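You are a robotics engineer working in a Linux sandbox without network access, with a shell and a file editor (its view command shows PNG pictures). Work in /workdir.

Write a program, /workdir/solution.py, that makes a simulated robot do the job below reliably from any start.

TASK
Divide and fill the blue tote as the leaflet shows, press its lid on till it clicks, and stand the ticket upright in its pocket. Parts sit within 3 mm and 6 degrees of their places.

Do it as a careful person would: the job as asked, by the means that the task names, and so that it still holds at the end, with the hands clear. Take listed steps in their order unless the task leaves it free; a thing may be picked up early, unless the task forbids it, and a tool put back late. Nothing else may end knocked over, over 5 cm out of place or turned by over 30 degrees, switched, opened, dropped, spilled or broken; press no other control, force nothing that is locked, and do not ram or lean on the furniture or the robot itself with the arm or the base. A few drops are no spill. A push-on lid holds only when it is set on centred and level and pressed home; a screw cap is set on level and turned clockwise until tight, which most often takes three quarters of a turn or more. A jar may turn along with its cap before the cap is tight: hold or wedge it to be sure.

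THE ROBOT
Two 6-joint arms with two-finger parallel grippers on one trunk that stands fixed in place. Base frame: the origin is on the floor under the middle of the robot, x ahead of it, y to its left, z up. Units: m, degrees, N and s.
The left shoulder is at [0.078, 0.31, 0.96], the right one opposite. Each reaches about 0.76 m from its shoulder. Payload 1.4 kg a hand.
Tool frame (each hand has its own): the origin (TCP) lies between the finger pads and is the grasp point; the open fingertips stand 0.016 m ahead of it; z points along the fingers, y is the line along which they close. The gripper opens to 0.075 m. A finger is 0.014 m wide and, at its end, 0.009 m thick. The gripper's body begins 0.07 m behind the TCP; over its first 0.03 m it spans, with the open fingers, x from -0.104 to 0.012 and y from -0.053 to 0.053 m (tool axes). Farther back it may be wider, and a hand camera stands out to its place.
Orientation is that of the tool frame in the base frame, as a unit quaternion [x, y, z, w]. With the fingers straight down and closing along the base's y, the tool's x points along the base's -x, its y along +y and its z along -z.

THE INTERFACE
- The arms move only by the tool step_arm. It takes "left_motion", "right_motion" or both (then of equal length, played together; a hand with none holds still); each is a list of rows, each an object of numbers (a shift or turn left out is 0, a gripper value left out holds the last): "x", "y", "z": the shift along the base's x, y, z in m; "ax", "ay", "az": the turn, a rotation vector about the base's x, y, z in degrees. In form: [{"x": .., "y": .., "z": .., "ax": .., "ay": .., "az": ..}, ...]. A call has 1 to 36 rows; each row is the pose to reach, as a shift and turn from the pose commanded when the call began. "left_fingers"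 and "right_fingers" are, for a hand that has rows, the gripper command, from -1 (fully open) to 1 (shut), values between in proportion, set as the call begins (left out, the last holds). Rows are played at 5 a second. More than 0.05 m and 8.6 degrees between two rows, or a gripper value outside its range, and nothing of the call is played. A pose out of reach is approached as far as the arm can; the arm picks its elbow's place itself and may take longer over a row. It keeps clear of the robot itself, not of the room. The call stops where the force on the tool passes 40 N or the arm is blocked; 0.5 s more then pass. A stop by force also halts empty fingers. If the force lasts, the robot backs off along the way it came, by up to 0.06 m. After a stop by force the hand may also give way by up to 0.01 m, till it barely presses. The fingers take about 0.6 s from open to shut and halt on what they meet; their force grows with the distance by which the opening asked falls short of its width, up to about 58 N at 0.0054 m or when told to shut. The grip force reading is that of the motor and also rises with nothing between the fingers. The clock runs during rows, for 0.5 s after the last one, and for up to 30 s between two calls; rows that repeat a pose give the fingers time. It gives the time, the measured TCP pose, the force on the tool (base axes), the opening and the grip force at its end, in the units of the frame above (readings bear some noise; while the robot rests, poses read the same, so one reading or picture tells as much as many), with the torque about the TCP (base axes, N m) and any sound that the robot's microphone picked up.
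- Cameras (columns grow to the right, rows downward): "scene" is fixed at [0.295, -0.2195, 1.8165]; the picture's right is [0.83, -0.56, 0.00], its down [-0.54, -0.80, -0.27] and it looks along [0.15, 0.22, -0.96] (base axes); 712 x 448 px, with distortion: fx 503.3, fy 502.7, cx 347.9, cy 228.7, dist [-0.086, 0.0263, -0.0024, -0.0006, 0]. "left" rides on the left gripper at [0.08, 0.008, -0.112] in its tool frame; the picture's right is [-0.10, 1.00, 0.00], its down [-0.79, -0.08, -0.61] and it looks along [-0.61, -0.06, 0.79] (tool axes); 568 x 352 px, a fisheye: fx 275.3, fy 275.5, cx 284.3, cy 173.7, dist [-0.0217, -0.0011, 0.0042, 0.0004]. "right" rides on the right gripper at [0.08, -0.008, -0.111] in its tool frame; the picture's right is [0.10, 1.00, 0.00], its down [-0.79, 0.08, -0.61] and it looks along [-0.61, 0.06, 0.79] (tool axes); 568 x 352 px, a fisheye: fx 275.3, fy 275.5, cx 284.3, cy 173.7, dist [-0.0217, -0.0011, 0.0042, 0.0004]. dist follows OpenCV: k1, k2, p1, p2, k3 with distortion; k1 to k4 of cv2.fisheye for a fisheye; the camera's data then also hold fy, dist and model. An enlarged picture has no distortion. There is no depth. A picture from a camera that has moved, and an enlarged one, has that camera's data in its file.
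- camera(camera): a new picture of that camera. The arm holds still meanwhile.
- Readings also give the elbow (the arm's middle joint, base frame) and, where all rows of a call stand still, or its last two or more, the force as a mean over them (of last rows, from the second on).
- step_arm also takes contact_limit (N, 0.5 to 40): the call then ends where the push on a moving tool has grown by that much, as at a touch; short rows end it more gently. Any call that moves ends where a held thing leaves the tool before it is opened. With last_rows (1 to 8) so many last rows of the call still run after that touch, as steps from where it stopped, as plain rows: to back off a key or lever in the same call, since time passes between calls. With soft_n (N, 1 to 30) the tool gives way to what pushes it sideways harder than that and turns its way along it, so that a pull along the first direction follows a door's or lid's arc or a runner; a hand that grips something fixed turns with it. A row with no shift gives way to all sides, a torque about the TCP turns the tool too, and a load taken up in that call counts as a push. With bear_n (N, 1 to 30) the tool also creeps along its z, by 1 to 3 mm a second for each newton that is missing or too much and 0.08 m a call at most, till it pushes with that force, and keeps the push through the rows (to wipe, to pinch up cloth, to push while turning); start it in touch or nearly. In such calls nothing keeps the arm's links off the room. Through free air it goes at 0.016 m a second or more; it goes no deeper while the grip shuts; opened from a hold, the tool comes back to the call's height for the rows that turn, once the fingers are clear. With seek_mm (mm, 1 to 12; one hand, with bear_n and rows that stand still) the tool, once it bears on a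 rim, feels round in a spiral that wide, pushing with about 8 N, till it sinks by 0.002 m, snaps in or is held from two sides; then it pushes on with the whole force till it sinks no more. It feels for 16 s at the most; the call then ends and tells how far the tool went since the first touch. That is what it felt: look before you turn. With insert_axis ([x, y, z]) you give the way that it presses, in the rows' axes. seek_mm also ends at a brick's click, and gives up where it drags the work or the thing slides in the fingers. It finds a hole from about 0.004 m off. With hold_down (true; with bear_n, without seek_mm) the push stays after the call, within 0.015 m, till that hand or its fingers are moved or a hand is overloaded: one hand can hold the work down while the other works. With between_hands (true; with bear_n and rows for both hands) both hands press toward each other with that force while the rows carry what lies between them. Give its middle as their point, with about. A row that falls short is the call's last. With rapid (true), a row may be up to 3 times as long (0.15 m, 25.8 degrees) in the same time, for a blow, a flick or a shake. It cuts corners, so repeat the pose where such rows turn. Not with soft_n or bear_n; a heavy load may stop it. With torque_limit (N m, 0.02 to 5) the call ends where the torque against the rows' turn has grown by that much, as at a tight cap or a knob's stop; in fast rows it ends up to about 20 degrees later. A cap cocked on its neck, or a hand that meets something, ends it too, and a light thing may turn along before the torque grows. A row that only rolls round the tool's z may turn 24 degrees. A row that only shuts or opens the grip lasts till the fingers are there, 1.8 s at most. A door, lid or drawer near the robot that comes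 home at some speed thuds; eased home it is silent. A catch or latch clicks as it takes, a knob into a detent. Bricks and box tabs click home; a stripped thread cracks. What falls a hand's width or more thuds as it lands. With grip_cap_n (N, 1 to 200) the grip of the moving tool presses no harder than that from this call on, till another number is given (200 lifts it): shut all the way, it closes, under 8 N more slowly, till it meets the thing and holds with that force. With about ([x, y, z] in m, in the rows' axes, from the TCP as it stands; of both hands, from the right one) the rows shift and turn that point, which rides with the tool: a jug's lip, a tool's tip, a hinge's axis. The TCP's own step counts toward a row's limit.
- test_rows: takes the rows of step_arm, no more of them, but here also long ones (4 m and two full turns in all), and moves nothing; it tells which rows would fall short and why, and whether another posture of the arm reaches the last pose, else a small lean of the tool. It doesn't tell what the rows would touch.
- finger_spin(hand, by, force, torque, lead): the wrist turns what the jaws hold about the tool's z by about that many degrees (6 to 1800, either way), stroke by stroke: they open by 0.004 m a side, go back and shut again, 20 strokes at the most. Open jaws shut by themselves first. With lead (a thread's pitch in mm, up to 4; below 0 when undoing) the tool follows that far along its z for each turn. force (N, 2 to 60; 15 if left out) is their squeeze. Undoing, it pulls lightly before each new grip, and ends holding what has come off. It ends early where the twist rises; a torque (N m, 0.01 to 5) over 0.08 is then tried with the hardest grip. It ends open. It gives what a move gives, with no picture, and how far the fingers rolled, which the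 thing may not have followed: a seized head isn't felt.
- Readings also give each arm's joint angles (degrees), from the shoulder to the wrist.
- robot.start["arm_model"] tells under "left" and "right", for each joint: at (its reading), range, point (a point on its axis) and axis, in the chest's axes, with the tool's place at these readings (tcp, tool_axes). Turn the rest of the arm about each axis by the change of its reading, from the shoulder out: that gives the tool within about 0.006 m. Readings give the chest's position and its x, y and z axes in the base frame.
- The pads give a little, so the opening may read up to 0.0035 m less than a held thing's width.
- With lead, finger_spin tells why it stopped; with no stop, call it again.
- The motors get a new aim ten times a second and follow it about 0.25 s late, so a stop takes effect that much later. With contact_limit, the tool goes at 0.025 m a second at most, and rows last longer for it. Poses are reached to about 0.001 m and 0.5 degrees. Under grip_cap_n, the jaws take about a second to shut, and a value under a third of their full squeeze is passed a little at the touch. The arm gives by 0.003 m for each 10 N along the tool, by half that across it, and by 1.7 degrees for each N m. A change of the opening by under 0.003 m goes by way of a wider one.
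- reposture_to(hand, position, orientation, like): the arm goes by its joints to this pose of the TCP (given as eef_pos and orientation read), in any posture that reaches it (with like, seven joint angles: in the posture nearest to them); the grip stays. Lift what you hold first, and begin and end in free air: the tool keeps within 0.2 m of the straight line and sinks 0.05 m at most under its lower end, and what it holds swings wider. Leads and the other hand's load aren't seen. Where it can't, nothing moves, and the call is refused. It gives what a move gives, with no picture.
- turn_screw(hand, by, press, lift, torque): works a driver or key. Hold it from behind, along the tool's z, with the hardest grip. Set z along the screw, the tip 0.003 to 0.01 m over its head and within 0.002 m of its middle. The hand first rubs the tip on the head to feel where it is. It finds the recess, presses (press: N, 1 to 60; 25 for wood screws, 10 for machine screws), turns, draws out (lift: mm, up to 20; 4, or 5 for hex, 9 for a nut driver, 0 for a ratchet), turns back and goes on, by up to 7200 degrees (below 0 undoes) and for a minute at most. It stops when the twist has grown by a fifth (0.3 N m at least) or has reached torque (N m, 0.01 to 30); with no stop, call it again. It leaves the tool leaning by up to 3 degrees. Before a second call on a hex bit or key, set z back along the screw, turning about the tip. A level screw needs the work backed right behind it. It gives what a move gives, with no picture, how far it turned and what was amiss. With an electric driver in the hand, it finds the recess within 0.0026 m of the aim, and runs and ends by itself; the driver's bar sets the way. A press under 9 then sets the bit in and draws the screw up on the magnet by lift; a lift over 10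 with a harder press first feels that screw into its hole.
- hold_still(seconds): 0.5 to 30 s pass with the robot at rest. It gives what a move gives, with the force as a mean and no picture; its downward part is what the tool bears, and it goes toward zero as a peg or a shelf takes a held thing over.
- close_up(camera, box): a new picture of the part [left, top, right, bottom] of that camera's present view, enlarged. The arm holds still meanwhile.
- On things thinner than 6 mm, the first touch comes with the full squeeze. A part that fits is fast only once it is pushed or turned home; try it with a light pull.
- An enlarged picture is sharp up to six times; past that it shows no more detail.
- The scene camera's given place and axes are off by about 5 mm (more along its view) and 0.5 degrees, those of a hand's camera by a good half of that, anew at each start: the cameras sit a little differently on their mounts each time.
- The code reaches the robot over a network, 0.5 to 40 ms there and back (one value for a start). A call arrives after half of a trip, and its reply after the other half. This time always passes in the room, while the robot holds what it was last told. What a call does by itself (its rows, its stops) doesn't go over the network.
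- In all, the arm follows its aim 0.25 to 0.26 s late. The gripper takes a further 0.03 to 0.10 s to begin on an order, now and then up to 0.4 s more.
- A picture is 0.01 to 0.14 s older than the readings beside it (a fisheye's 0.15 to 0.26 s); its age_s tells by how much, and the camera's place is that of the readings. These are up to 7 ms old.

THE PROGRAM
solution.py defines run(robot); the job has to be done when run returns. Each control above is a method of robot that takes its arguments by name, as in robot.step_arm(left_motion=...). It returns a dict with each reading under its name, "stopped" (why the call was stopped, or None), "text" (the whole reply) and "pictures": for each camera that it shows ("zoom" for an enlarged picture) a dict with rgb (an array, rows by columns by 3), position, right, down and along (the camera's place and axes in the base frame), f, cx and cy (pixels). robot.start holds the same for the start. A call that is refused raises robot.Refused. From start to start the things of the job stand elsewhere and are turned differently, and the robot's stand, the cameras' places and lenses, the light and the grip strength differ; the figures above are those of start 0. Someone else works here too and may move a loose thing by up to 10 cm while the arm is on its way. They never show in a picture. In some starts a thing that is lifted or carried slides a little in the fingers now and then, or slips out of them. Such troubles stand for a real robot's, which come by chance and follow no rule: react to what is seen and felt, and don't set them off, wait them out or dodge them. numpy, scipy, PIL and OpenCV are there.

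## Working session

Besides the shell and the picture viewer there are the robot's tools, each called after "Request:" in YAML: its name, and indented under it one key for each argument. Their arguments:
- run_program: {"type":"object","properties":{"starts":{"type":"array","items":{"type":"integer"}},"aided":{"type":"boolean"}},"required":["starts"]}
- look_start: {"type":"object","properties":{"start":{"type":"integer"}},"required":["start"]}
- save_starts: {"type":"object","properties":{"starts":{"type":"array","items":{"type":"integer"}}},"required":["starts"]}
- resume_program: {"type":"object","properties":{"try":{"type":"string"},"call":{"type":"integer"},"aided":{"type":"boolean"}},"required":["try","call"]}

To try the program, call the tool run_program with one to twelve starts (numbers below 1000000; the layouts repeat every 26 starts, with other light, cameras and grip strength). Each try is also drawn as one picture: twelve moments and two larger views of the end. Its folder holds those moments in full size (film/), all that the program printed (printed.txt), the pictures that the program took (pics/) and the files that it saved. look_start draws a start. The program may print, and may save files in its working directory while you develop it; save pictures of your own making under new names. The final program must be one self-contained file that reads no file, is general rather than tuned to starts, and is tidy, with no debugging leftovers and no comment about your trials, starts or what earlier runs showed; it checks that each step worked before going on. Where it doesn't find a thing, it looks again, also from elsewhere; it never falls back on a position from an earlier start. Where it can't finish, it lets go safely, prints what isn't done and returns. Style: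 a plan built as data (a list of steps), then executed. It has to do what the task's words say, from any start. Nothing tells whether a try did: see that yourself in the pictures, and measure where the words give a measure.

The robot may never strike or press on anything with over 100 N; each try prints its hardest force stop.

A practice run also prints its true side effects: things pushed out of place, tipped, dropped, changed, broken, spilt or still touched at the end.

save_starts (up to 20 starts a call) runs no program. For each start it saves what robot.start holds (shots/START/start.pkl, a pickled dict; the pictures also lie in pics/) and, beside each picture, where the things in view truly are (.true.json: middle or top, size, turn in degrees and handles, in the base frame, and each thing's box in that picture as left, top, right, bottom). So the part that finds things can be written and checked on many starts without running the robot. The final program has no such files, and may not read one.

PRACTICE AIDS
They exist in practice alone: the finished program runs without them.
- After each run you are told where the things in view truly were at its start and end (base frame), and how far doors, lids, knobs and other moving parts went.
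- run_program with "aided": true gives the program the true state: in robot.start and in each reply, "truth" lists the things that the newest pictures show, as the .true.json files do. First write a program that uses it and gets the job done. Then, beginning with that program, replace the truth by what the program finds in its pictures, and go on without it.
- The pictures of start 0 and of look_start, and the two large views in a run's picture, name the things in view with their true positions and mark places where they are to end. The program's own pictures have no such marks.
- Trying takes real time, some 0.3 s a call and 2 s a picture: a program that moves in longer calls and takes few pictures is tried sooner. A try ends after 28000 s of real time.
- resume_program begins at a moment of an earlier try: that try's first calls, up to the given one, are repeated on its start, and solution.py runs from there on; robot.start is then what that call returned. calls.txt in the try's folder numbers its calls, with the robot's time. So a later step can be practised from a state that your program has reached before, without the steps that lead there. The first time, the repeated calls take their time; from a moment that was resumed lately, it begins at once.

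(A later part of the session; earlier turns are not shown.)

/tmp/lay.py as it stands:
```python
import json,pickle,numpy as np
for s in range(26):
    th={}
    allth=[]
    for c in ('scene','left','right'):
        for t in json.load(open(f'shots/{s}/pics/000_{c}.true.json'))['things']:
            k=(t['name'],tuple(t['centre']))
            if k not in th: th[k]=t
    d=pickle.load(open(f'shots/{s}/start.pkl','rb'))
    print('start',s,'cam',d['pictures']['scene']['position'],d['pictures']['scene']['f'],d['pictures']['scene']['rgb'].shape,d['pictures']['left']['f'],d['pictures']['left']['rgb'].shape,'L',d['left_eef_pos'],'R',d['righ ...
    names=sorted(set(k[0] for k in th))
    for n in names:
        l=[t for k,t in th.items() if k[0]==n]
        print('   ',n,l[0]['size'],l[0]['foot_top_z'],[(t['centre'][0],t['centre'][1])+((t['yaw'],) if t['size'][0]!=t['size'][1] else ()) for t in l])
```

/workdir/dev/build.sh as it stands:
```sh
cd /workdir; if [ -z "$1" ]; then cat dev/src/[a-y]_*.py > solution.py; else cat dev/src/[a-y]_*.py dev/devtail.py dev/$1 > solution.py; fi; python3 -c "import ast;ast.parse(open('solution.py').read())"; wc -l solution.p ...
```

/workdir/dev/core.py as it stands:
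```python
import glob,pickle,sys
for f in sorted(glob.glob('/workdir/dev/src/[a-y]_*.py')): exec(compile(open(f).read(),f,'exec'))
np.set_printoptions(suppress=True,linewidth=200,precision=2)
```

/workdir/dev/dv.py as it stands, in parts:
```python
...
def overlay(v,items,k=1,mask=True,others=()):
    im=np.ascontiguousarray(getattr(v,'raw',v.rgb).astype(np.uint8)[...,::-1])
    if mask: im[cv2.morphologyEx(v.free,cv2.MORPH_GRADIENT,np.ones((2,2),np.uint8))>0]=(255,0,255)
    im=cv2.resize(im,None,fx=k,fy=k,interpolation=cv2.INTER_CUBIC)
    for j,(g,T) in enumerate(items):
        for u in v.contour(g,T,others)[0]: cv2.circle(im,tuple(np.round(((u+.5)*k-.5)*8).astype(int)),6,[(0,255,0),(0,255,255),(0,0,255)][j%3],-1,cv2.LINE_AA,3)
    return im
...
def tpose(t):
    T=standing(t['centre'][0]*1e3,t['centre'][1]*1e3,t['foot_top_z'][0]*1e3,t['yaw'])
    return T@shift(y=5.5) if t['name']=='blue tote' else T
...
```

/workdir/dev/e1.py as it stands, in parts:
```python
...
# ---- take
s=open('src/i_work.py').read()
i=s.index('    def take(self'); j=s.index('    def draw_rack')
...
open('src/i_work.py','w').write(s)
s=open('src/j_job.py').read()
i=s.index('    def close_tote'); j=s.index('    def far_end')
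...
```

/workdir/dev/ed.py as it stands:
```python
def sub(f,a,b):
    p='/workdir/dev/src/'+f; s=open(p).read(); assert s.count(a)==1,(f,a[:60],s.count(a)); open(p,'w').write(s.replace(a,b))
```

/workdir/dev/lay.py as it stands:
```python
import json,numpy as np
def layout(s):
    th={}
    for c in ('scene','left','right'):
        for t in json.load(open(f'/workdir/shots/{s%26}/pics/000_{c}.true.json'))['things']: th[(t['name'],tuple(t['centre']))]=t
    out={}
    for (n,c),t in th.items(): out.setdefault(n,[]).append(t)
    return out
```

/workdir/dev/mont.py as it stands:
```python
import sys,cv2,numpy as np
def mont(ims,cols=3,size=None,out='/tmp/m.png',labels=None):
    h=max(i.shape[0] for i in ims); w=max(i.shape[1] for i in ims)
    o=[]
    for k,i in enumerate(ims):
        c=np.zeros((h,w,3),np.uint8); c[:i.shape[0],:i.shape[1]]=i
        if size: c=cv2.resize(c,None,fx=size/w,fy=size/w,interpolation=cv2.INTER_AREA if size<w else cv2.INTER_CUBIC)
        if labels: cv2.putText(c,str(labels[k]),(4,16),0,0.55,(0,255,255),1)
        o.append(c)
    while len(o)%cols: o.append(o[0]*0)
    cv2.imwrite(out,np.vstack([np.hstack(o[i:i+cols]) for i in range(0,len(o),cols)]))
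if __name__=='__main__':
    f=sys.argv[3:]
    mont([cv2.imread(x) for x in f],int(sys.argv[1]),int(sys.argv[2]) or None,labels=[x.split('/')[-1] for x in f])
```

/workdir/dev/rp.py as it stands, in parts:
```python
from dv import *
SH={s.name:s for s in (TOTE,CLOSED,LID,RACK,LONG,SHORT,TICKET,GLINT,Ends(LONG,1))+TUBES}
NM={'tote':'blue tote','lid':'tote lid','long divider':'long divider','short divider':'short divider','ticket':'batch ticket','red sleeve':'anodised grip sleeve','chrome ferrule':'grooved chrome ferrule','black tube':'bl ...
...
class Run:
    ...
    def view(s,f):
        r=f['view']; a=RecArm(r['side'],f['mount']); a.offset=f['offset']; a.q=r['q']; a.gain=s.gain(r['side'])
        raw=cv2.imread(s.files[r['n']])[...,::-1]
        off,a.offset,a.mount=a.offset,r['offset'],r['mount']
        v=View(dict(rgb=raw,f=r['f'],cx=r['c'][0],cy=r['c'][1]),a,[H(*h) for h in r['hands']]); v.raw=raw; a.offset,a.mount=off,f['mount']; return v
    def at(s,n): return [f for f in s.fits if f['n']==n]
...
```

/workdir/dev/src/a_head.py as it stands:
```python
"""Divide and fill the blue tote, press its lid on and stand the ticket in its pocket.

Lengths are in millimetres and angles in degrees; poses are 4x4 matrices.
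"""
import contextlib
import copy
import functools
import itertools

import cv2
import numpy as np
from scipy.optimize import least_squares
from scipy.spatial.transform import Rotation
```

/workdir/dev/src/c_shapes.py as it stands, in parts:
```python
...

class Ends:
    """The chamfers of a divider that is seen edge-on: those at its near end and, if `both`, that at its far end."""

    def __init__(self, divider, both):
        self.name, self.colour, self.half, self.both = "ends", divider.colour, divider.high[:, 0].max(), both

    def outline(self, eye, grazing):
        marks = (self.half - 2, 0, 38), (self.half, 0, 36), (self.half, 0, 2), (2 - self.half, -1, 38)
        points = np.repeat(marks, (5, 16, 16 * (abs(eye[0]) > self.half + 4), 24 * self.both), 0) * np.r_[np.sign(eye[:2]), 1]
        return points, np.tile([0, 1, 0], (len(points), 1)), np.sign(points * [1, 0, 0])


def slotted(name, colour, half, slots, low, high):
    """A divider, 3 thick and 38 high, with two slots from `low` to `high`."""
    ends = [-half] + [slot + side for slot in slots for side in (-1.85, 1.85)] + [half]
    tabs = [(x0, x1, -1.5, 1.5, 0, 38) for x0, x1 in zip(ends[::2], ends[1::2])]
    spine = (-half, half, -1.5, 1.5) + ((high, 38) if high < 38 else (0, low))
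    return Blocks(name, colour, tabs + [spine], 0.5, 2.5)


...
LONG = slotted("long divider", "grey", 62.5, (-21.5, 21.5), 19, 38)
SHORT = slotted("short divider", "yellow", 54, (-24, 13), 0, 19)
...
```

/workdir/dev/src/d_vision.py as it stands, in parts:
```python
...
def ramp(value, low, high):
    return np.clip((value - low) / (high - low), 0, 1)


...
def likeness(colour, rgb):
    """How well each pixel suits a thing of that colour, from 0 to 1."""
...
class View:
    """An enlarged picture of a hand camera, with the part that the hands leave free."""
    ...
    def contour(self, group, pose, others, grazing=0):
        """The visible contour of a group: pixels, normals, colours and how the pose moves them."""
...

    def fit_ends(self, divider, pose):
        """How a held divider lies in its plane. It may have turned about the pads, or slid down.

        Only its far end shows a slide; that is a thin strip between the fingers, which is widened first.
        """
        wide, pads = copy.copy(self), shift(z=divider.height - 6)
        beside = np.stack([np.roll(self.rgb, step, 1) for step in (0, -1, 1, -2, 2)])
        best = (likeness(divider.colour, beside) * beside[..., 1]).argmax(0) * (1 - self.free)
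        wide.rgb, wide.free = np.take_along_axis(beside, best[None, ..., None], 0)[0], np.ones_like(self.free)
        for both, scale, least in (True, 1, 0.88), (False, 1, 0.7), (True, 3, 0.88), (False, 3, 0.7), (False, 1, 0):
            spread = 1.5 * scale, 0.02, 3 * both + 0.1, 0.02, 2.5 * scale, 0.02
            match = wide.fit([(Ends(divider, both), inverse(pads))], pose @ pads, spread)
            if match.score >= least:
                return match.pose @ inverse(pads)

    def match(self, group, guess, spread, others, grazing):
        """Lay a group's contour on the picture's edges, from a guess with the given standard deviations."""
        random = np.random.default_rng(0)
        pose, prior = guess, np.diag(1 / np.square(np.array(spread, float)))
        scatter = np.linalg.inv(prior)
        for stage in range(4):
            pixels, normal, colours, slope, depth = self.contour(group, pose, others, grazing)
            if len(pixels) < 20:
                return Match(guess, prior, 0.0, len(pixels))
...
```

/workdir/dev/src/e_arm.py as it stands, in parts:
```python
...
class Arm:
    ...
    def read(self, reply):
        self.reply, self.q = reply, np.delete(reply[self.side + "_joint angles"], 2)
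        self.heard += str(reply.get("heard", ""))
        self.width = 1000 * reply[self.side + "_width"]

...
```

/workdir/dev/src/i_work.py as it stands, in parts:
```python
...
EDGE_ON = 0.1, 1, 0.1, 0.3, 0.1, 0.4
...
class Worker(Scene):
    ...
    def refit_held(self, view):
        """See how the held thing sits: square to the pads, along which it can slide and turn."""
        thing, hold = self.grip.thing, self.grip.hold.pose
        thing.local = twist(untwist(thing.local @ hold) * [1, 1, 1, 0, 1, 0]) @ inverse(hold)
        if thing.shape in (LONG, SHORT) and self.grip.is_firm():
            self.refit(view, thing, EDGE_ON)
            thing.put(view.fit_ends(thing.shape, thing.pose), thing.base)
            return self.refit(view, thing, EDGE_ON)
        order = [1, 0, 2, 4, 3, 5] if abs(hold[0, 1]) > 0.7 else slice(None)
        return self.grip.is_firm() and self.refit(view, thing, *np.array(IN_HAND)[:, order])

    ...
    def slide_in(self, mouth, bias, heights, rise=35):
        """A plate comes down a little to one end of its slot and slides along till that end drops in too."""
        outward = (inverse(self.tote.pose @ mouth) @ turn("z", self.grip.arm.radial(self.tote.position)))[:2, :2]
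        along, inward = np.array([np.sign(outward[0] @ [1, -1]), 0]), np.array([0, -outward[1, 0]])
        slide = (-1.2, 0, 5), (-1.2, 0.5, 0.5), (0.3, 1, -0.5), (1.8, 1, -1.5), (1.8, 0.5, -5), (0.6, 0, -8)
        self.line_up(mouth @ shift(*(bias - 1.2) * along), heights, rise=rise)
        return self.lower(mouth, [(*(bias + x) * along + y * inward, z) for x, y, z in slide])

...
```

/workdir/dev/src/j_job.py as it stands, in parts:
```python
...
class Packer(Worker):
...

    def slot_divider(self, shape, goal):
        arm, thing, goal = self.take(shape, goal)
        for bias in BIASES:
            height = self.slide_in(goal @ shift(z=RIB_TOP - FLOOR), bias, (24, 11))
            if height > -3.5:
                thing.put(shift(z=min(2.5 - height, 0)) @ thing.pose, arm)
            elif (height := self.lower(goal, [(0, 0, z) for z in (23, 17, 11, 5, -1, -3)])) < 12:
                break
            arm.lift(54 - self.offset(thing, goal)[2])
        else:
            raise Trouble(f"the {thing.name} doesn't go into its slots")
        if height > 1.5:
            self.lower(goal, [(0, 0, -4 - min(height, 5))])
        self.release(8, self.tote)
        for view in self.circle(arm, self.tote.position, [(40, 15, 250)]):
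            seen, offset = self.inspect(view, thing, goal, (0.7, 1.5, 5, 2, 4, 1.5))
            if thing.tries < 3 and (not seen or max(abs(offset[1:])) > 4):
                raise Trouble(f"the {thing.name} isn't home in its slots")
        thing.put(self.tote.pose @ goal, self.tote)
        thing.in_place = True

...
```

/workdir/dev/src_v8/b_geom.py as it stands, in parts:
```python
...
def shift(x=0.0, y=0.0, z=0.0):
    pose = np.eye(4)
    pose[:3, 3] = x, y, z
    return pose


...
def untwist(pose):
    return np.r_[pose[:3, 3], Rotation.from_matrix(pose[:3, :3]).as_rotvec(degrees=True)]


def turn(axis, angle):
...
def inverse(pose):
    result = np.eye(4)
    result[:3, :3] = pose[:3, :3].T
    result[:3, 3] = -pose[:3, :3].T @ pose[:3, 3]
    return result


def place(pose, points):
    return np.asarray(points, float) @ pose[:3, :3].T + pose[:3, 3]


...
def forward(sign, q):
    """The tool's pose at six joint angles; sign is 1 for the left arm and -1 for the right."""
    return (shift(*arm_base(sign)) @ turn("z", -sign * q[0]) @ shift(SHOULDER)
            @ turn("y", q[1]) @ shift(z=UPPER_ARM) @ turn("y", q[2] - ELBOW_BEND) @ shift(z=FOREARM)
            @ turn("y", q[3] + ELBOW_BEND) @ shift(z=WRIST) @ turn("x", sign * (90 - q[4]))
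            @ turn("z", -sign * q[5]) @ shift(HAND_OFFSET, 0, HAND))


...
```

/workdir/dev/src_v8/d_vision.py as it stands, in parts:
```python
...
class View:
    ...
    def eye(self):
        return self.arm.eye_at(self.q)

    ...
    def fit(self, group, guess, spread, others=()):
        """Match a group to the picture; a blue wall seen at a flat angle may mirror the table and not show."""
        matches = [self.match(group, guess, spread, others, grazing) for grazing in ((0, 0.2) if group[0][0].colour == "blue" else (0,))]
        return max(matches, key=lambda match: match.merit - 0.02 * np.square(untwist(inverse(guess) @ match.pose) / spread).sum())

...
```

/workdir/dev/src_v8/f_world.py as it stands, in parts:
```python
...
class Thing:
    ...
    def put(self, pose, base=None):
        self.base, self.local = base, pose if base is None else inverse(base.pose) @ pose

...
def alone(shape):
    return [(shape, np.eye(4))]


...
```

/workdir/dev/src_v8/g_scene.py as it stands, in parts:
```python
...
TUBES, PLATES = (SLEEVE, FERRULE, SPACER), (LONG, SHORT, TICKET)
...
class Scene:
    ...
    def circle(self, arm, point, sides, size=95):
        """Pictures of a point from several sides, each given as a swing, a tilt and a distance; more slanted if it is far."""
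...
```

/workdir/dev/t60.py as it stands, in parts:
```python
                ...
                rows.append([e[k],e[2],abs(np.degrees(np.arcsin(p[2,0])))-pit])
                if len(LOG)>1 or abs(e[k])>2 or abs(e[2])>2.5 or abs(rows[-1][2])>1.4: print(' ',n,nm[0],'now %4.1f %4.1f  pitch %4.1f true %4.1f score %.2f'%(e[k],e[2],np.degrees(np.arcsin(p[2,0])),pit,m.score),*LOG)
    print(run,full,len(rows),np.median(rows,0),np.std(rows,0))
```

```bash
cd /workdir/dev; cat > a14.py <<'E'
from rp import *
import sys
R=Run('038_start130'); ims=[]
for n in (142,):
    F={}
    for f in R.at(n): F.setdefault(f['name'],f)
    d=F['short divider']; v=R.view(d); S=SHORT; g=d['guess']
    p=v.fit(alone(S),g,EDGE_ON,d['O']).pose
    p2=v.fit_ends(S,p)
    pads=shift(z=32)
    print('guess->fit',untwist(inverse(p)@p2))
    v.free[:]=1
    for pose,col in ((p,(0,0,255)),(p2,(0,255,0))):
        px=v.contour([(Ends(S,1),np.eye(4))],pose,())[0]; px=np.unique(px,axis=0); print(px)
    px1=np.unique(v.contour([(Ends(S,1),np.eye(4))],p,())[0],axis=0); px2=np.unique(v.contour([(Ends(S,1),np.eye(4))],p2,())[0],axis=0)
    px1=px1[np.argsort(px1[:,1])]; px2=px2[np.argsort(px2[:,1])]
    raw=np.pad(v.raw,((100,100),(0,0),(0,0)))
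    for a,b in zip(px1,px2):
        c=a.astype(int); k=6
        im=cv2.resize(raw[c[1]+100-50:c[1]+100+50,c[0]-25:c[0]+25,::-1],None,fx=k,fy=k,interpolation=cv2.INTER_CUBIC)
        for q,col in ((a,(0,0,255)),(b,(0,255,0))): cv2.circle(im,tuple(((q-c+[25,50]+.5)*k).astype(int)),4,col,-1)
        ims.append(im)
mont(ims,4,300)
E
python3 a14.py; cat dv.py | head -40
```

```text
guess->fit [ 1.06  0.   -1.06  0.   -0.43 -0.  ]
[[202.13 230.04]
 [204.56 289.61]
 [205.33 298.58]
 [220.26 431.01]]
[[202.32 230.47]
 [204.67 288.56]
 [205.43 297.41]
 [220.27 430.54]]
from core import *
from mont import mont
from lay import layout
MOUNT={'left':twist([79.9,7.7,-111.5,-28.43,-31.34,91.76]),'right':twist([80.2,-7.9,-111.5,-30.58,-27.72,81.10])}
def q6(r,h): q=r[h+'_joint angles']; return np.array([q[0],q[1],q[3],q[4],q[5],q[6]])
class FakeArm:
    def __init__(s,r,h): s.sign=1 if h=='left' else -1; s.q=q6(r,h); s.width=r[h+'_width']*1e3; s.mount=MOUNT[h]; s.offset=np.zeros(6)
    def eye_at(s,q): return forward(s.sign,q+s.offset)@s.mount
    @property
    def pose(s): return forward(s.sign,s.q+s.offset)
def oldviews(run):
    log=pickle.load(open(f'/workdir/runs/{run}/log.pkl','rb')); V={}
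    for i,(n,k,r) in enumerate(log):
        if 'left_eef_pos' in r: last=r
        if n=='close_up' and k['camera']!='scene':
            a=FakeArm(last,k['camera']); V[i]=View(r['pictures']['zoom'],a,[a]); V[i].raw=r['pictures']['zoom']['rgb']; V[i].truth=r.get('truth')
    names=sorted(int(f.split('/')[-1][:3]) for f in glob.glob(f'/workdir/runs/{run}/pics/*zoom.png'))
    return dict(zip(names,V.values()))
def overlay(v,items,k=1,mask=True,others=()):
    im=np.ascontiguousarray(getattr(v,'raw',v.rgb).astype(np.uint8)[...,::-1])
    if mask: im[cv2.morphologyEx(v.free,cv2.MORPH_GRADIENT,np.ones((2,2),np.uint8))>0]=(255,0,255)
    im=cv2.resize(im,None,fx=k,fy=k,interpolation=cv2.INTER_CUBIC)
    for j,(g,T) in enumerate(items):
        for u in v.contour(g,T,others)[0]: cv2.circle(im,tuple(np.round(((u+.5)*k-.5)*8).astype(int)),6,[(0,255,0),(0,255,255),(0,0,255)][j%3],-1,cv2.LINE_AA,3)
    return im
def one(s): return [(s,np.eye(4))]
def tpose(t):
    T=standing(t['centre'][0]*1e3,t['centre'][1]*1e3,t['foot_top_z'][0]*1e3,t['yaw'])
    return T@shift(y=5.5) if t['name']=='blue tote' else T
def show(T): return np.r_[T[:3,3],untwist(turn('z',-bearing(T[:,0]))@T)[3:5],bearing(T[:,0])]
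def ortho(v,T,axis,val,ra,rb,s=8,gamma=0.7,grid=5):
    import v0
    return v0.ortho(dict(rgb=v.raw,f=v.focal,cx=v.centre[0],cy=v.centre[1]),(lambda M:(M.__setitem__((slice(0,3),3),M[:3,3]/1e3),M)[1])(inverse(v.eye)@T),axis,val,ra,rb,s,gamma,grid)
class RecArm:
    def __init__(s,side,mount): s.side=side; s.sign=1 if side=='left' else -1; s.mount=s.nominal_mount=mount; s.offset=np.zeros(6)
    def eye_at(s,q): return forward(s.sign,q+s.offset)@s.mount
    @property
    def pose(s): return forward(s.sign,s.q+s.offset)
def recviews(run):
    log=pickle.load(open(f'/workdir/runs/{run}/log.pkl','rb')); A={}; V=[]
```

View /tmp/m.png

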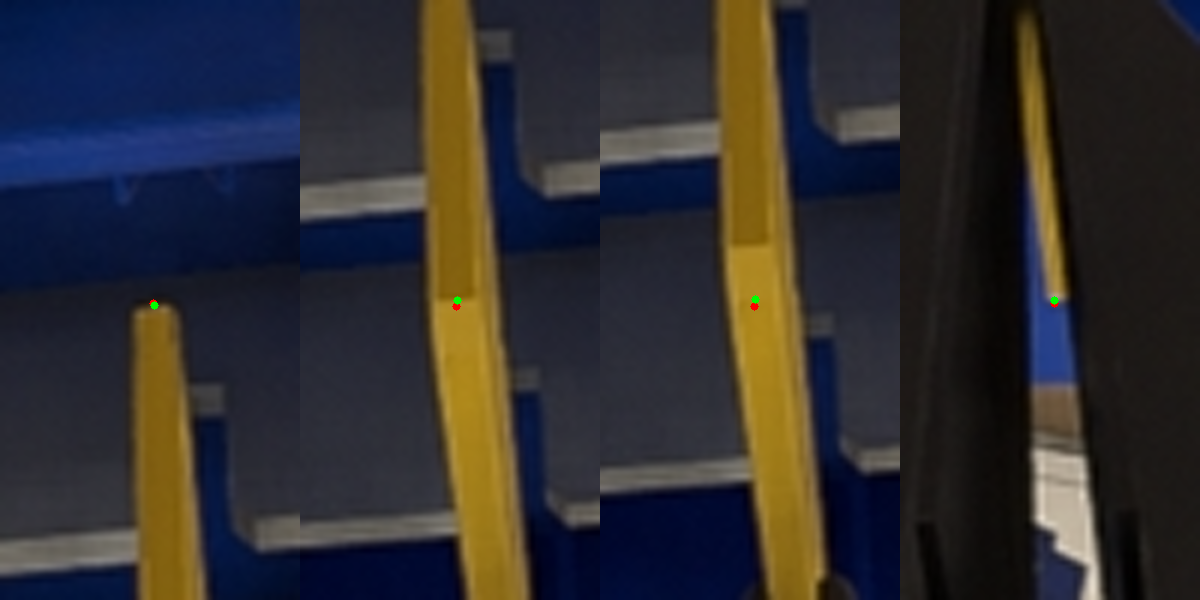

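```bash
cd /workdir/dev; cat > t62.py <<'E'
from rp import *
R=Run('038_start130')
for n in sorted({f['n'] for f in R.fits}):
    if not 110<n<165: continue
    F={}
    for f in R.at(n): F.setdefault(f['name'],f)
    if 'short divider' in F and 'tote' in F:
        d,t=F['short divider'],F['tote']; tr=d['view']['truth']; hand=forward(1,d['view']['q']+d['offset'])
        last=[f for f in R.at(n) if f['name']=='short divider'][-1]
        T=tpose([x for x in tr if x['name']=='blue tote'][0]); D=max([x for x in tr if x['name']=='short divider'],key=lambda x:x['centre'][2])
        c=place(inverse(T),np.array(D['centre'])*1e3)
        print(n,'w',round(d['view']['hands'][0][0],1),'true',c,'guess',place(inverse(t['pose'])@d['guess'],[0,0,19])-c,'fit',place(inverse(t['pose'])@last['pose'],[0,0,19])-c,'local',untwist(inverse(hand)@d['guess']@shift(z=32)@turn('y',180)),D['foot_top_z'])
E
python3 t62.py; grep -n "TAKE\|lower\|PLACED\|hover" /workdir/runs/038_start130/notes.txt | sed -n '40,90p' | cut -c1-150
```

```text
115 w 1.5 true [-20.88   0.91  82.  ] guess [ 0.93 -0.29  0.7 ] fit [ 0.33 -0.52  1.6 ] local [-12.61   0.04  10.56   0.     9.76  -0.  ] [0.805, 0.845]
117 w 1.5 true [-21.17   2.29  70.  ] guess [-0.37 -0.56  2.01] fit [-0.29 -0.58  2.  ] local [-12.55   0.66   9.63  -0.     9.94   0.  ] [0.794, 0.833]
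121 w 1.5 true [-21.17   2.29  83.  ] guess [-0.24 -0.67  1.93] fit [-0.18 -0.66  2.04] local [-12.54   0.63   9.64   0.     9.99   0.  ] [0.807, 0.846]
123 w 1.5 true [-21.17   2.29  69.  ] guess [-0.08 -0.99  1.77] fit [-0.04 -0.96  1.72] local [-12.55   0.62   9.54  -0.     9.9    0.  ] [0.793, 0.831]
129 w 10.1 true [-20.59  -0.48  23.  ] guess [-0.91  0.48 -0.  ] fit [-0.34  0.55  0.52] local [-3.65 -0.85 67.76  0.59  9.59  0.01] [0.747, 0.785]
140 w 1.3 true [22.13 -0.8  83.  ] guess [ 0.04 -0.23 -0.21] fit [-0.56 -1.2   1.37] local [-9.73  0.   14.09 -0.   20.08  0.  ] [0.807, 0.846]
142 w 1.3 true [22.93  2.27 71.  ] guess [ 0.13 -0.65  1.  ] fit [ 0.1  -0.84  1.15] local [-9.4   0.57 12.28 -0.   20.32  0.  ] [0.795, 0.833]
144 w 1.3 true [21.25  3.35 71.  ] guess [-0.1  -1.67  1.2 ] fit [-0.   -1.59  1.1 ] local [-9.28  0.62 12.08 -0.   20.38 -0.  ] [0.795, 0.833]
148 w 1.3 true [21.8   4.19 84.  ] guess [ 0.25 -1.83  1.45] fit [ 0.22 -1.55  1.23] local [-9.32  0.58 12.21  0.   20.38 -0.  ] [0.808, 0.847]
150 w 1.3 true [22.09  2.81 71.  ] guess [ 0.33 -0.76  0.3 ] fit [ 0.37 -0.91  0.54] local [-9.45  0.6  12.49  0.   20.13 -0.  ] [0.794, 0.833]
152 w 1.3 true [21.25  3.35 69.  ] guess [ 0.35 -1.03  1.11] fit [ 0.4  -1.13  1.22] local [-9.36  0.58 12.21 -0.   20.02  0.  ] [0.793, 0.831]
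156 w 1.3 true [22.38  1.43 84.  ] guess [-0.02 -1.6   1.65] fit [-0.05 -1.5   1.55] local [-9.31  0.59 12.08 -0.   20.04  0.  ] [0.808, 0.847]
158 w 1.3 true [20.16  1.68 67.  ] guess [ 0.19 -0.99  1.29] fit [ 0.29 -1.1   1.41] local [-9.36  0.61 12.2   0.   20.01 -0.  ] [0.791, 0.83]
160 w 1.3 true [22.38  1.43 71.  ] guess [-0.4  -0.94  1.16] fit [-0.37 -0.93  1.23] local [-9.31  0.58 12.05 -0.   20.04 -0.  ] [0.795, 0.833]
98:#144 hover tote [ 0.5  0.1  1.1 -0.4  0.1  0.1]
99:#145 lower -8 [ 1.5 -1.4  1.1 -0.  -0.6 -0.1] [-0.7, 0.3, 3.9]
101:#148 hover tote [ 0.9 -0.5  1.2  0.1 -0.2  0.1]
103:#150 hover tote [ 0.1 -1.1  0.5 -0.3  0.1  0.1]
105:#152 hover tote [ 0.4 -0.2 -0.8 -0.  -0.   0. ]
106:#153 lower -8 [ 2.5 -0.7  1.6  0.  -1.  -0.2] [3.2, -3.5, 5.1]
108:#156 hover tote [-0.6 -0.9  1.5 -0.1 -0.1  0. ]
110:#158 hover tote [-0.   1.1 -2.6  0.1 -0.  -0.1]
112:#160 hover tote [-0.2 -0.5  1.2  0.1  0.1  0.1]
113:#161 lower -8 [-1.4 -0.1 -6.   0.1  0.2 -0. ] [1.3, -0.9, 1.3]
114:#162 lower -3 [-1.1 -0.6  1.3  0.1  0.2 -0. ] [-1.6, 0.8, 2.7]
115:#163 lower -5.327109960016514 [-1.2 -0.   0.9  0.2  0.2 -0. ] [-0.4, -0.3, 4.4]
116:#166 PLACED short divider (True, True) [21.2  0.4  4.4] [ 0.4  0.3  0.4  0.2 -0.8  0.2]
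```

```bash
cd /workdir/dev; cat > a14.py <<'E'
from rp import *
import sys
R=Run('038_start130'); ims=[]; local=None
LOG=[]; _f=View.fit
def fit(s,g,*a):
    m=_f(s,g,*a)
    if g[0][0].name=='ends': LOG.append('%s%.2f'%('FN'[not g[0][0].both],m.score))
    return m
View.fit=fit
for n in (140,142):
    F={}
    for f in R.at(n): F.setdefault(f['name'],f)
    d=F['short divider']; v=R.view(d); S=SHORT; hand=forward(1,d['view']['q']+d['offset'])
    g=d['guess'] if local is None else hand@local
    p=v.fit(alone(S),g,EDGE_ON,d['O']).pose
    p2=v.fit_ends(S,p)
    p3=v.fit(alone(S),p2,EDGE_ON,d['O']).pose; local=inverse(hand)@p3
    print(n,'g->p',untwist(inverse(g)@p),'->ends',untwist(inverse(p)@p2),'->',untwist(inverse(p2)@p3),LOG)
    v.free[:]=1
    px1=np.unique(v.contour([(Ends(S,1),np.eye(4))],p,())[0],axis=0); px2=np.unique(v.contour([(Ends(S,1),np.eye(4))],p2,())[0],axis=0)
    px1=px1[np.argsort(px1[:,1])]; px2=px2[np.argsort(px2[:,1])]
    raw=np.pad(v.raw,((100,100),(0,0),(0,0)))
    for a,b in zip(px1,px2):
        c=a.astype(int); k=6
        im=cv2.resize(raw[c[1]+100-30:c[1]+100+30,c[0]-25:c[0]+25,::-1],None,fx=k,fy=k,interpolation=cv2.INTER_CUBIC)
        for q,col in ((a,(0,0,255)),(b,(0,255,0))): cv2.circle(im,tuple(((q-c+[25,30]+.5)*k).astype(int)),4,col,-1)
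        ims.append(im)
mont(ims,4,300)
E
python3 a14.py
```

```text
140 g->p [ 0.    0.53  0.    0.08 -0.   -0.04] ->ends [ 1.18  0.   -2.17  0.    0.59 -0.  ] -> [-0.   -0.05  0.    0.11 -0.    0.02] ['F0.96']
142 g->p [-0.   -0.   -0.   -0.01 -0.    0.  ] ->ends [ 1.08  0.   -2.89  0.    0.93 -0.  ] -> [-0.   -0.1   0.    0.07 -0.    0.01] ['F0.96', 'F0.90']
```

View /tmp/m.png

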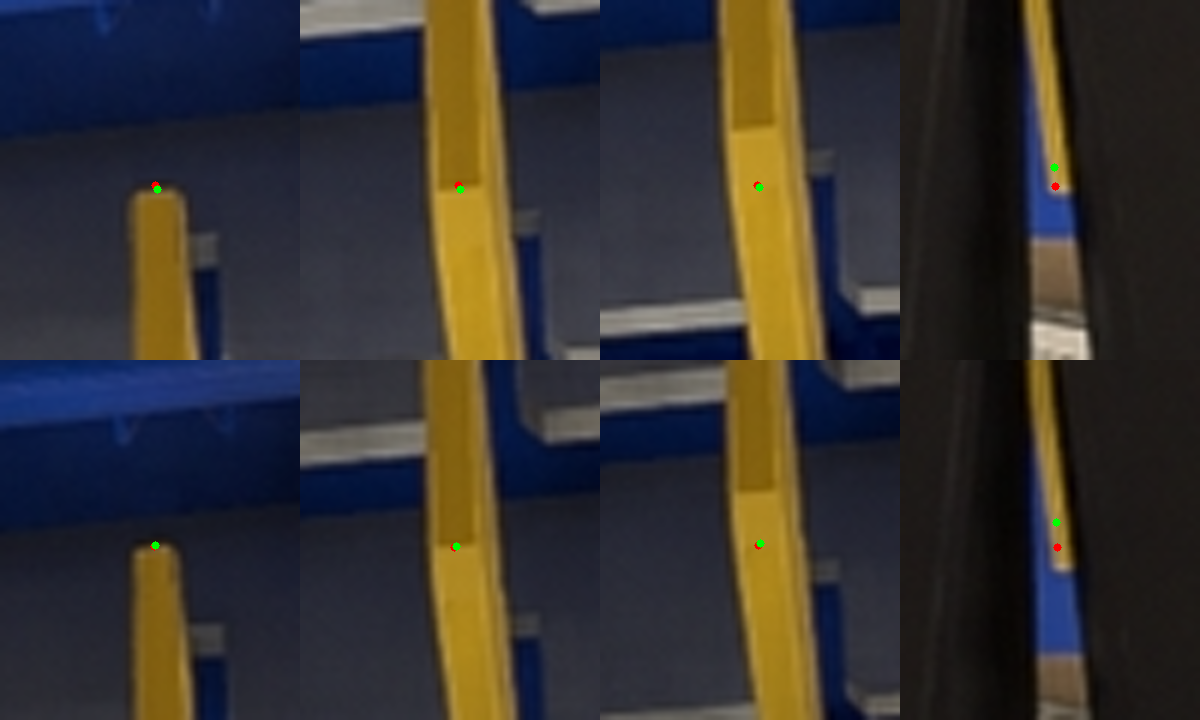

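```bash
cd /workdir/dev; cat > a15.py <<'E'
from rp import *
import sys
R=Run('038_start130'); ims=[]
_e=View.edges
def edges(s,px,nm,col,reach):
    o,st=_e(s,px,nm,col,reach)
    if len(px)<70 and SHOW:
        print('reach',reach,'px',px[-1],'n',nm[-1],'off',o[-1],'str',np.round(st[-1],2)*100)
        c=px[-1].astype(int)
        if len(ims)<2:
            ims.append(cv2.resize(s.rgb[c[1]-25:c[1]+25,c[0]-15:c[0]+15,::-1].astype(np.uint8),None,fx=12,fy=12,interpolation=cv2.INTER_NEAREST))
    return o,st
View.edges=edges
for n in (140,):
    F={}
    for f in R.at(n): F.setdefault(f['name'],f)
    d=F['short divider']; v=R.view(d); S=SHORT; SHOW=0
    p=v.fit(alone(S),d['guess'],EDGE_ON,d['O']).pose; SHOW=1
    p2=v.fit_ends(S,p)
mont(ims,4,360)
E
python3 a15.py
```

```text
reach 24 px [223.37 442.57] n [0.07 1.  ] off [ -2.59 -17.12 -10.1  -21.75   0.97 -24.39] str [47. 39. 35. 35. 33. 32.]
reach 4 px [223.3  440.12] n [0.07 1.  ] off [      1.41       3.38      -0.82      -3.44 9499976.        -2.74] str [66. 59. 44. 26.  0.  0.]
reach 4 px [223.36 441.55] n [0.07 1.  ] off [      -1.64        2.    8375744.5   1492470.75 12329819.          8.86] str [48. 35.  0.  0.  0.  0.]
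reach 4 px [223.31 439.96] n [0.07 1.  ] off [       1.44       -0.66        3.54       -3.31  8437144.   13081656.  ] str [63. 42. 32. 26.  0.  0.]
```

View /tmp/m.png

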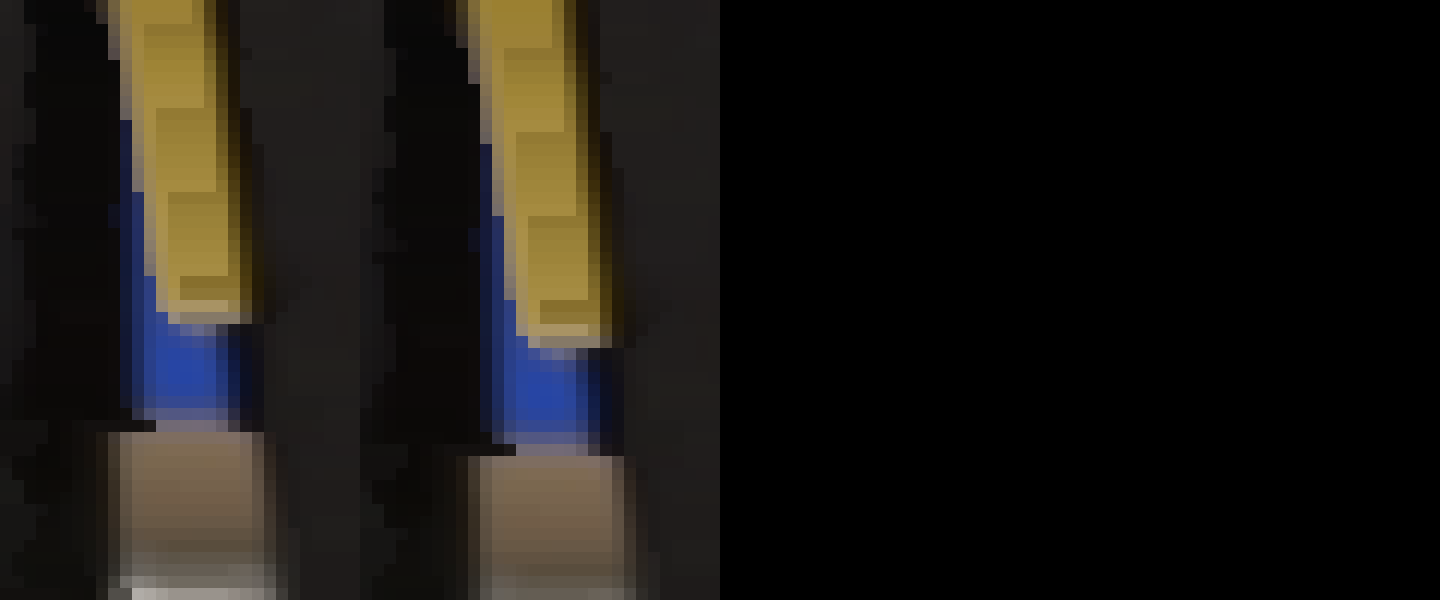

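```bash
cd /workdir/dev; python3 - <<'E'
from ed import sub
sub('d_vision.py','''        beside = np.stack([np.roll(self.rgb, step, 1) for step in (0, -1, 1, -2, 2)])
        best = (likeness(divider.colour, beside) * beside[..., 1]).argmax(0) * (1 - self.free)
        wide.rgb, wide.free = np.take_along_axis(beside, best[None, ..., None], 0)[0], np.ones_like(self.free)
''','''        like = likeness(divider.colour, self.rgb) * ramp(self.rgb[..., 1], 50, 80)
        strip = ramp(cv2.dilate(like, np.ones((1, 7))), 0.4, 0.7)[..., None] * self.rgb.reshape(-1, 3)[like.argmax()]
        wide.rgb, wide.free = np.where(self.free[..., None], self.rgb, strip), np.ones_like(self.free)
''')
E
cat core.py | head; sh build.sh xa.py; python3 t60.py 037_start130 037_start136 038_start130 038_start136 038_start106 038_start15 038_start16 038_start17
```

```text
import glob,pickle,sys
for f in sorted(glob.glob('/workdir/dev/src/[a-y]_*.py')): exec(compile(open(f).read(),f,'exec'))
np.set_printoptions(suppress=True,linewidth=200,precision=2)
1695 solution.py
  149 s now -0.7 -2.8  pitch -3.4 true  2.7 score 0.96 F0.93
037_start130 19 19 [0.1  0.1  0.13] [0.65 1.1  0.37]
  211 s now -2.2 -3.4  pitch -10.9 true  8.0 score 0.77 F0.90
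  213 s now -1.8 -3.1  pitch -10.3 true  7.4 score 0.79 F0.93
  215 s now -1.8 -3.0  pitch -9.3 true  6.9 score 0.79 F0.94
  249 s now  0.6  0.7  pitch -5.5 true  5.3 score 0.94 F0.86 N0.77
  257 s now  1.5  1.5  pitch -4.9 true  5.3 score 0.73 F0.85 N0.77
  267 s now  1.4  2.0  pitch -3.8 true  5.8 score 0.77 F0.93
  269 s now  2.2  4.1  pitch -1.7 true  4.8 score 0.74 F0.95
  273 s now  1.8  4.8  pitch -2.4 true  7.4 score 0.77 F0.95
  275 s now  1.7  4.4  pitch -2.5 true  6.9 score 0.80 F0.95
  279 s now  2.3  5.6  pitch -3.3 true  9.6 score 0.83 F0.91
  281 s now  2.2  5.5  pitch -3.1 true  8.5 score 0.87 F0.92
  283 s now  1.9  4.9  pitch -3.2 true  9.1 score 0.91 F0.93
  289 s now  2.2  6.6  pitch -3.4 true 10.1 score 0.94 F0.91
  291 s now  1.5  5.6  pitch -0.2 true  6.9 score 0.80 F0.91
  293 s now  1.7  5.7  pitch -0.3 true  6.4 score 0.84 F0.92
  295 s now  1.1  5.2  pitch -0.6 true  6.4 score 0.79 F0.92
  299 s now  1.4  5.3  pitch -1.3 true  8.0 score 0.81 F0.91
  301 s now  1.0  5.3  pitch -0.4 true  7.4 score 0.80 F0.91
  303 s now  0.7  5.7  pitch  2.0 true  4.8 score 0.80 F0.91
  308 s now  0.7  4.9  pitch  2.9 true  3.2 score 0.84 F0.92
  310 s now  1.8  4.9  pitch  3.4 true  2.1 score 0.85 F0.92
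037_start136 83 85 [ 0.31  0.09 -0.4 ] [0.85 2.18 2.1 ]
038_start130 18 18 [-0.19 -0.64  0.13] [0.7  1.08 0.32]
038_start136 13 13 [ 0.47 -0.12 -0.25] [0.18 0.42 0.25]
  60 l now  1.4  2.8  pitch  1.3 true  0.5 score 0.95 F1.00
  62 l now  1.3  3.4  pitch  1.0 true  0.5 score 0.95 F1.00
  64 l now  1.3  3.3  pitch  1.3 true  0.5 score 0.94 F0.99
038_start106 18 18 [0.5  0.16 0.35] [0.54 1.33 0.42]
038_start15 15 15 [ 0.26 -0.5  -0.17] [0.58 0.48 0.27]
  101 l now -5.3 -0.3  pitch  6.7 true 15.8 score 0.64 F0.26 N0.48 F0.35 N0.59 N0.48
  103 l now -4.7 -0.4  pitch  9.0 true 15.8 score 0.64 F0.42 N0.80
  127 s now -2.1 -5.6  pitch -3.1 true  2.1 score 0.79 F0.98
  129 s now -2.7 -4.9  pitch -0.5 true  0.5 score 0.80 F0.95
  131 s now -2.9 -6.4  pitch -1.0 true  0.5 score 0.76 F0.94
  136 s now -2.5 -7.3  pitch -4.1 true  2.7 score 0.82 F0.95
  138 s now -4.9 -11.1  pitch -2.3 true  0.5 score 0.75 F0.94
  143 s now -5.8 -12.3  pitch -5.4 true  2.1 score 0.79 F0.92
  145 s now -5.9 -11.9  pitch -3.0 true  0.5 score 0.72 F0.92
  147 s now -6.5 -14.1  pitch -3.6 true -0.0 score 0.73 F0.92
  152 s now -5.5 -11.2  pitch -4.5 true  1.1 score 0.79 F0.94
  154 s now -5.8 -12.2  pitch -3.4 true -0.0 score 0.81 F0.92
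  159 s now -5.7 -11.3  pitch -3.3 true -0.0 score 0.78 F0.93
  161 s now -6.3 -13.2  pitch -4.1 true -0.0 score 0.75 F0.92
  168 s now -4.0 -9.2  pitch -2.4 true -0.0 score 0.81 F0.93
  170 s now -5.7 -11.4  pitch -3.4 true  0.5 score 0.77 F0.93
  172 s now -6.7 -14.2  pitch -4.5 true  0.5 score 0.75 F0.93
  174 s now -6.0 -13.1  pitch -3.6 true  0.5 score 0.75 F0.93
  179 s now -5.2 -10.6  pitch -4.8 true  1.1 score 0.81 F0.93
  181 s now -5.3 -10.7  pitch -3.1 true  0.5 score 0.75 F0.96
  183 s now -6.3 -11.9  pitch -4.5 true -0.0 score 0.76 F0.94
  188 s now -7.1 -13.2  pitch -5.0 true -0.0 score 0.75 F0.94
  190 s now -7.4 -12.7  pitch -3.7 true  0.5 score 0.80 F0.94
  195 s now -6.9 -11.6  pitch -4.0 true  0.5 score 0.78 F0.94
  197 s now -8.4 -14.8  pitch -5.1 true  0.5 score 0.72 F0.94
  202 s now -8.7 -15.0  pitch -5.5 true  0.5 score 0.81 F0.93
  204 s now -7.7 -13.1  pitch -4.1 true  0.5 score 0.80 F0.96
  206 s now -6.8 -11.7  pitch -4.4 true -0.0 score 0.77 F0.95
  208 s now -5.9 -10.1  pitch -3.3 true -0.0 score 0.79 F0.95
  213 s now -4.8 -8.0  pitch -3.1 true  0.5 score 0.79 F0.95
  215 s now -7.3 -12.3  pitch -4.5 true -0.0 score 0.76 F0.92
  222 s now -7.5 -13.2  pitch -5.5 true  1.1 score 0.76 F0.92
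  224 s now -8.1 -13.0  pitch -4.3 true  1.1 score 0.74 F0.94
  229 s now -7.7 -14.5  pitch -5.7 true -0.0 score 0.75 F0.93
  231 s now -7.7 -12.3  pitch -3.0 true  1.6 score 0.76 F0.93
038_start16 50 52 [ -5.25 -10.34   2.47] [3.03 5.71 2.65]
038_start17 17 17 [0.35 0.11 0.14] [0.4  0.49 0.32]
```

```bash
cd /workdir/dev; python3 - <<'E'
from ed import sub
import re
s=open('src/d_vision.py').read()
a=s.index('    def fit_ends'); b=s.index('    def match(')
s=s[:a]+'''    def fit_end(self, divider, pose):
        """How a divider that is held edge-on has slid along the pads and turned about them."""
        pads = shift(z=divider.height - 6)
        matches = [self.fit([(End(divider), inverse(pads))], pose @ pads, (1.5 * scale, 0.02, 0.1, 0.02, 2.5 * scale, 0.02))
                   for scale in (1, 3)]
        return next((match for match in matches if match.score > 0.7), matches[0]).pose @ inverse(pads)

'''+s[b:]
open('src/d_vision.py','w').write(s)
s=open('src/c_shapes.py').read()
a=s.index('class Ends'); b=s.index('def slotted')
s=s[:a]+'''class End:
    """The chamfers at the near end of a divider that is seen edge-on."""

    def __init__(self, divider):
        self.name, self.colour, self.half = "end", divider.colour, divider.high[:, 0].max()

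    def outline(self, eye, grazing):
        marks = (self.half - 2, 0, 38), (self.half, 0, 36), (self.half, 0, 2)
        points = np.repeat(marks, (5, 16, 16 * (abs(eye[0]) > self.half + 4)), 0) * [np.sign(eye[0]), 1, 1]
        return points, np.tile([0, 1, 0], (len(points), 1)), np.sign(points * [1, 0, 0])


'''+s[b:]
open('src/c_shapes.py','w').write(s)
sub('a_head.py','import copy\n','')
sub('i_work.py','view.fit_ends(','view.fit_end(')
sub('i_work.py','(1.8, 0.5, -5), (0.6, 0, -8)','(1.8, 0.5, -5), (0.6, 0, -8), (0, 0, -12)')
sub('j_job.py','''            if height > -3.5:
                thing.put(shift(z=min(2.5 - height, 0)) @ thing.pose, arm)
''','''            if height > -6:
                thing.put(shift(z=np.clip(height, -1.5, 1.5) - height) @ thing.pose, arm)
''')
sub('j_job.py','''    def slot_divider(self, shape, goal):
''','''    def slot_divider(self, shape, goal):
        """Where a divider comes down on the ribs, the height of that touch tells how low it hangs in the fingers."""
''')
sub('j_job.py','(23, 17, 11, 5, -1, -3)','(20, 15, 10, 5, -1, -3)')
s=open('rp.py').read().replace('GLINT,Ends(LONG,1))+TUBES}','GLINT,End(LONG))+TUBES}; SH["ends"]=SH["end"]'); open('rp.py','w').write(s)
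s=open('t60.py').read().replace("=='ends': LOG.append('%s%.2f'%('FN'[not g[0][0].both],m.score))","=='end': LOG.append('%.2f'%m.score)").replace('fit_ends','fit_end').replace("len(LOG)>1 or","float(LOG[0])<0.7 or"); open('t60.py','w').write(s)
E
python3 t60.py 037_start130 037_start136 038_start130 038_start136 038_start106 038_start15 038_start16 038_start17 | awk '/^0/||NR%3==0' | cut -c1-100
```

```text
  126 s now  1.6  6.0  pitch -4.5 true  5.8 score 0.97 0.95 0.94
037_start130 0 19 [ 0.81  2.03 -0.43] [0.67 1.8  0.51]
  157 s now  0.8  3.2  pitch -2.9 true  3.2 score 0.94 0.93 0.95
  165 s now  1.1  3.6  pitch -3.3 true  3.7 score 0.95 0.89 0.90
  171 s now  0.5  2.5  pitch -2.2 true  2.1 score 0.94 0.89 0.89
  183 s now  0.4  2.7  pitch -2.5 true  2.1 score 0.94 0.88 0.88
  193 s now  0.6  2.5  pitch -2.6 true  3.2 score 0.95 0.91 0.92
  213 s now -0.6  2.2  pitch -10.6 true  7.4 score 0.77 0.90 0.86
  255 s now  2.5  1.5  pitch -2.9 true  6.4 score 0.69 0.68 0.78
  263 s now  2.7  2.2  pitch -1.1 true  5.3 score 0.68 0.46 0.54
  273 s now  1.6  4.8  pitch -3.1 true  7.4 score 0.81 0.45 0.93
  281 s now  2.1  4.5  pitch -3.0 true  8.5 score 0.85 0.83 0.98
  291 s now  1.6  4.2  pitch  0.4 true  6.9 score 0.94 0.80 0.93
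  299 s now  1.7  3.9  pitch -0.4 true  8.0 score 0.80 0.80 0.94
  308 s now  1.0  4.4  pitch  3.6 true  3.2 score 0.81 0.81 0.95
037_start136 0 85 [ 0.78  2.25 -0.21] [0.79 1.41 2.37]
  96 l now  2.4  2.6  pitch -0.7 true  1.8 score 0.92 0.99 0.99
038_start130 0 18 [0.03 0.29 0.08] [0.72 1.16 0.4 ]
  57 l now  1.6  3.8  pitch  0.8 true  0.5 score 0.94 0.98 0.98
  65 l now  1.5  3.4  pitch  1.1 true  0.9 score 0.94 0.98 0.98
038_start136 0 13 [1.   2.07 0.04] [0.43 1.5  0.29]
038_start106 0 18 [0.41 0.33 0.31] [0.35 0.51 0.33]
038_start15 0 15 [ 0.46 -0.19 -0.09] [0.56 0.54 0.28]
  101 l now -4.9  0.7  pitch  6.8 true 15.8 score 0.64 0.48 0.59
038_start16 0 52 [0.23 0.41 0.15] [1.04 0.32 1.46]
  113 s now  1.4  3.4  pitch -0.2 true  0.5 score 0.77 0.98 0.98
  119 s now  3.9  8.1  pitch  1.7 true -0.0 score 0.82 0.97 0.97
038_start17 0 17 [0.52 0.9  0.13] [1.31 2.9  0.63]
```

```bash
cd /workdir/dev; cat > a16.py <<'E'
from rp import *
import sys
R=Run('037_start136'); ims=[]; L=[]
for n in (213,263,281,299):
    F=R.at(n); v=R.view(F[0]); d=[f for f in F if 'divider' in f['name']][-1]
    ims.append(overlay(v,[],1,mask=False)); L.append(n)
    print(n,[(np.round(np.array(t['centre'])*1e3),t['yaw'],t.get('tilt'),t['foot_top_z']) for t in d['view']['truth'] if t['name'] in('short divider','blue tote')], untwist(inverse(forward(1,d['view']['q']+d['offset']))@d['pose']@shift(z=32)@turn('y',180)))
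mont(ims,2,700,labels=L)
E
python3 a16.py
```

```text
213 [(array([387.,  81., 765.]), 147.0, 0, [0.743, 0.787]), (array([406.,  70., 809.]), -122.0, 8, [0.783, 0.835]), (array([492., 339., 765.]), -85.0, 0, [0.746, 0.784])] [   1.82   -0.16    6.45   -1.39    0.08 -179.9 ]
263 [(array([386.,  81., 765.]), 147.0, 0, [0.743, 0.787]), (array([403.,  67., 808.]), -123.0, 5, [0.784, 0.832]), (array([492., 339., 765.]), -85.0, 0, [0.746, 0.784])] [   1.16   -0.18    5.6     8.33    0.06 -179.78]
281 [(array([386.,  81., 765.]), 147.0, 0, [0.743, 0.787]), (array([405.,  69., 805.]), -123.0, 9, [0.778, 0.832]), (array([492., 339., 765.]), -85.0, 0, [0.746, 0.784])] [   1.04   -0.05    6.64   12.14    0.14 -179.45]
299 [(array([386.,  81., 765.]), 147.0, 0, [0.743, 0.787]), (array([401.,  69., 819.]), -123.0, 8, [0.792, 0.845]), (array([492., 339., 765.]), -85.0, 0, [0.746, 0.784])] [   0.36   -0.11    7.17   20.09    0.15 -178.81]
```

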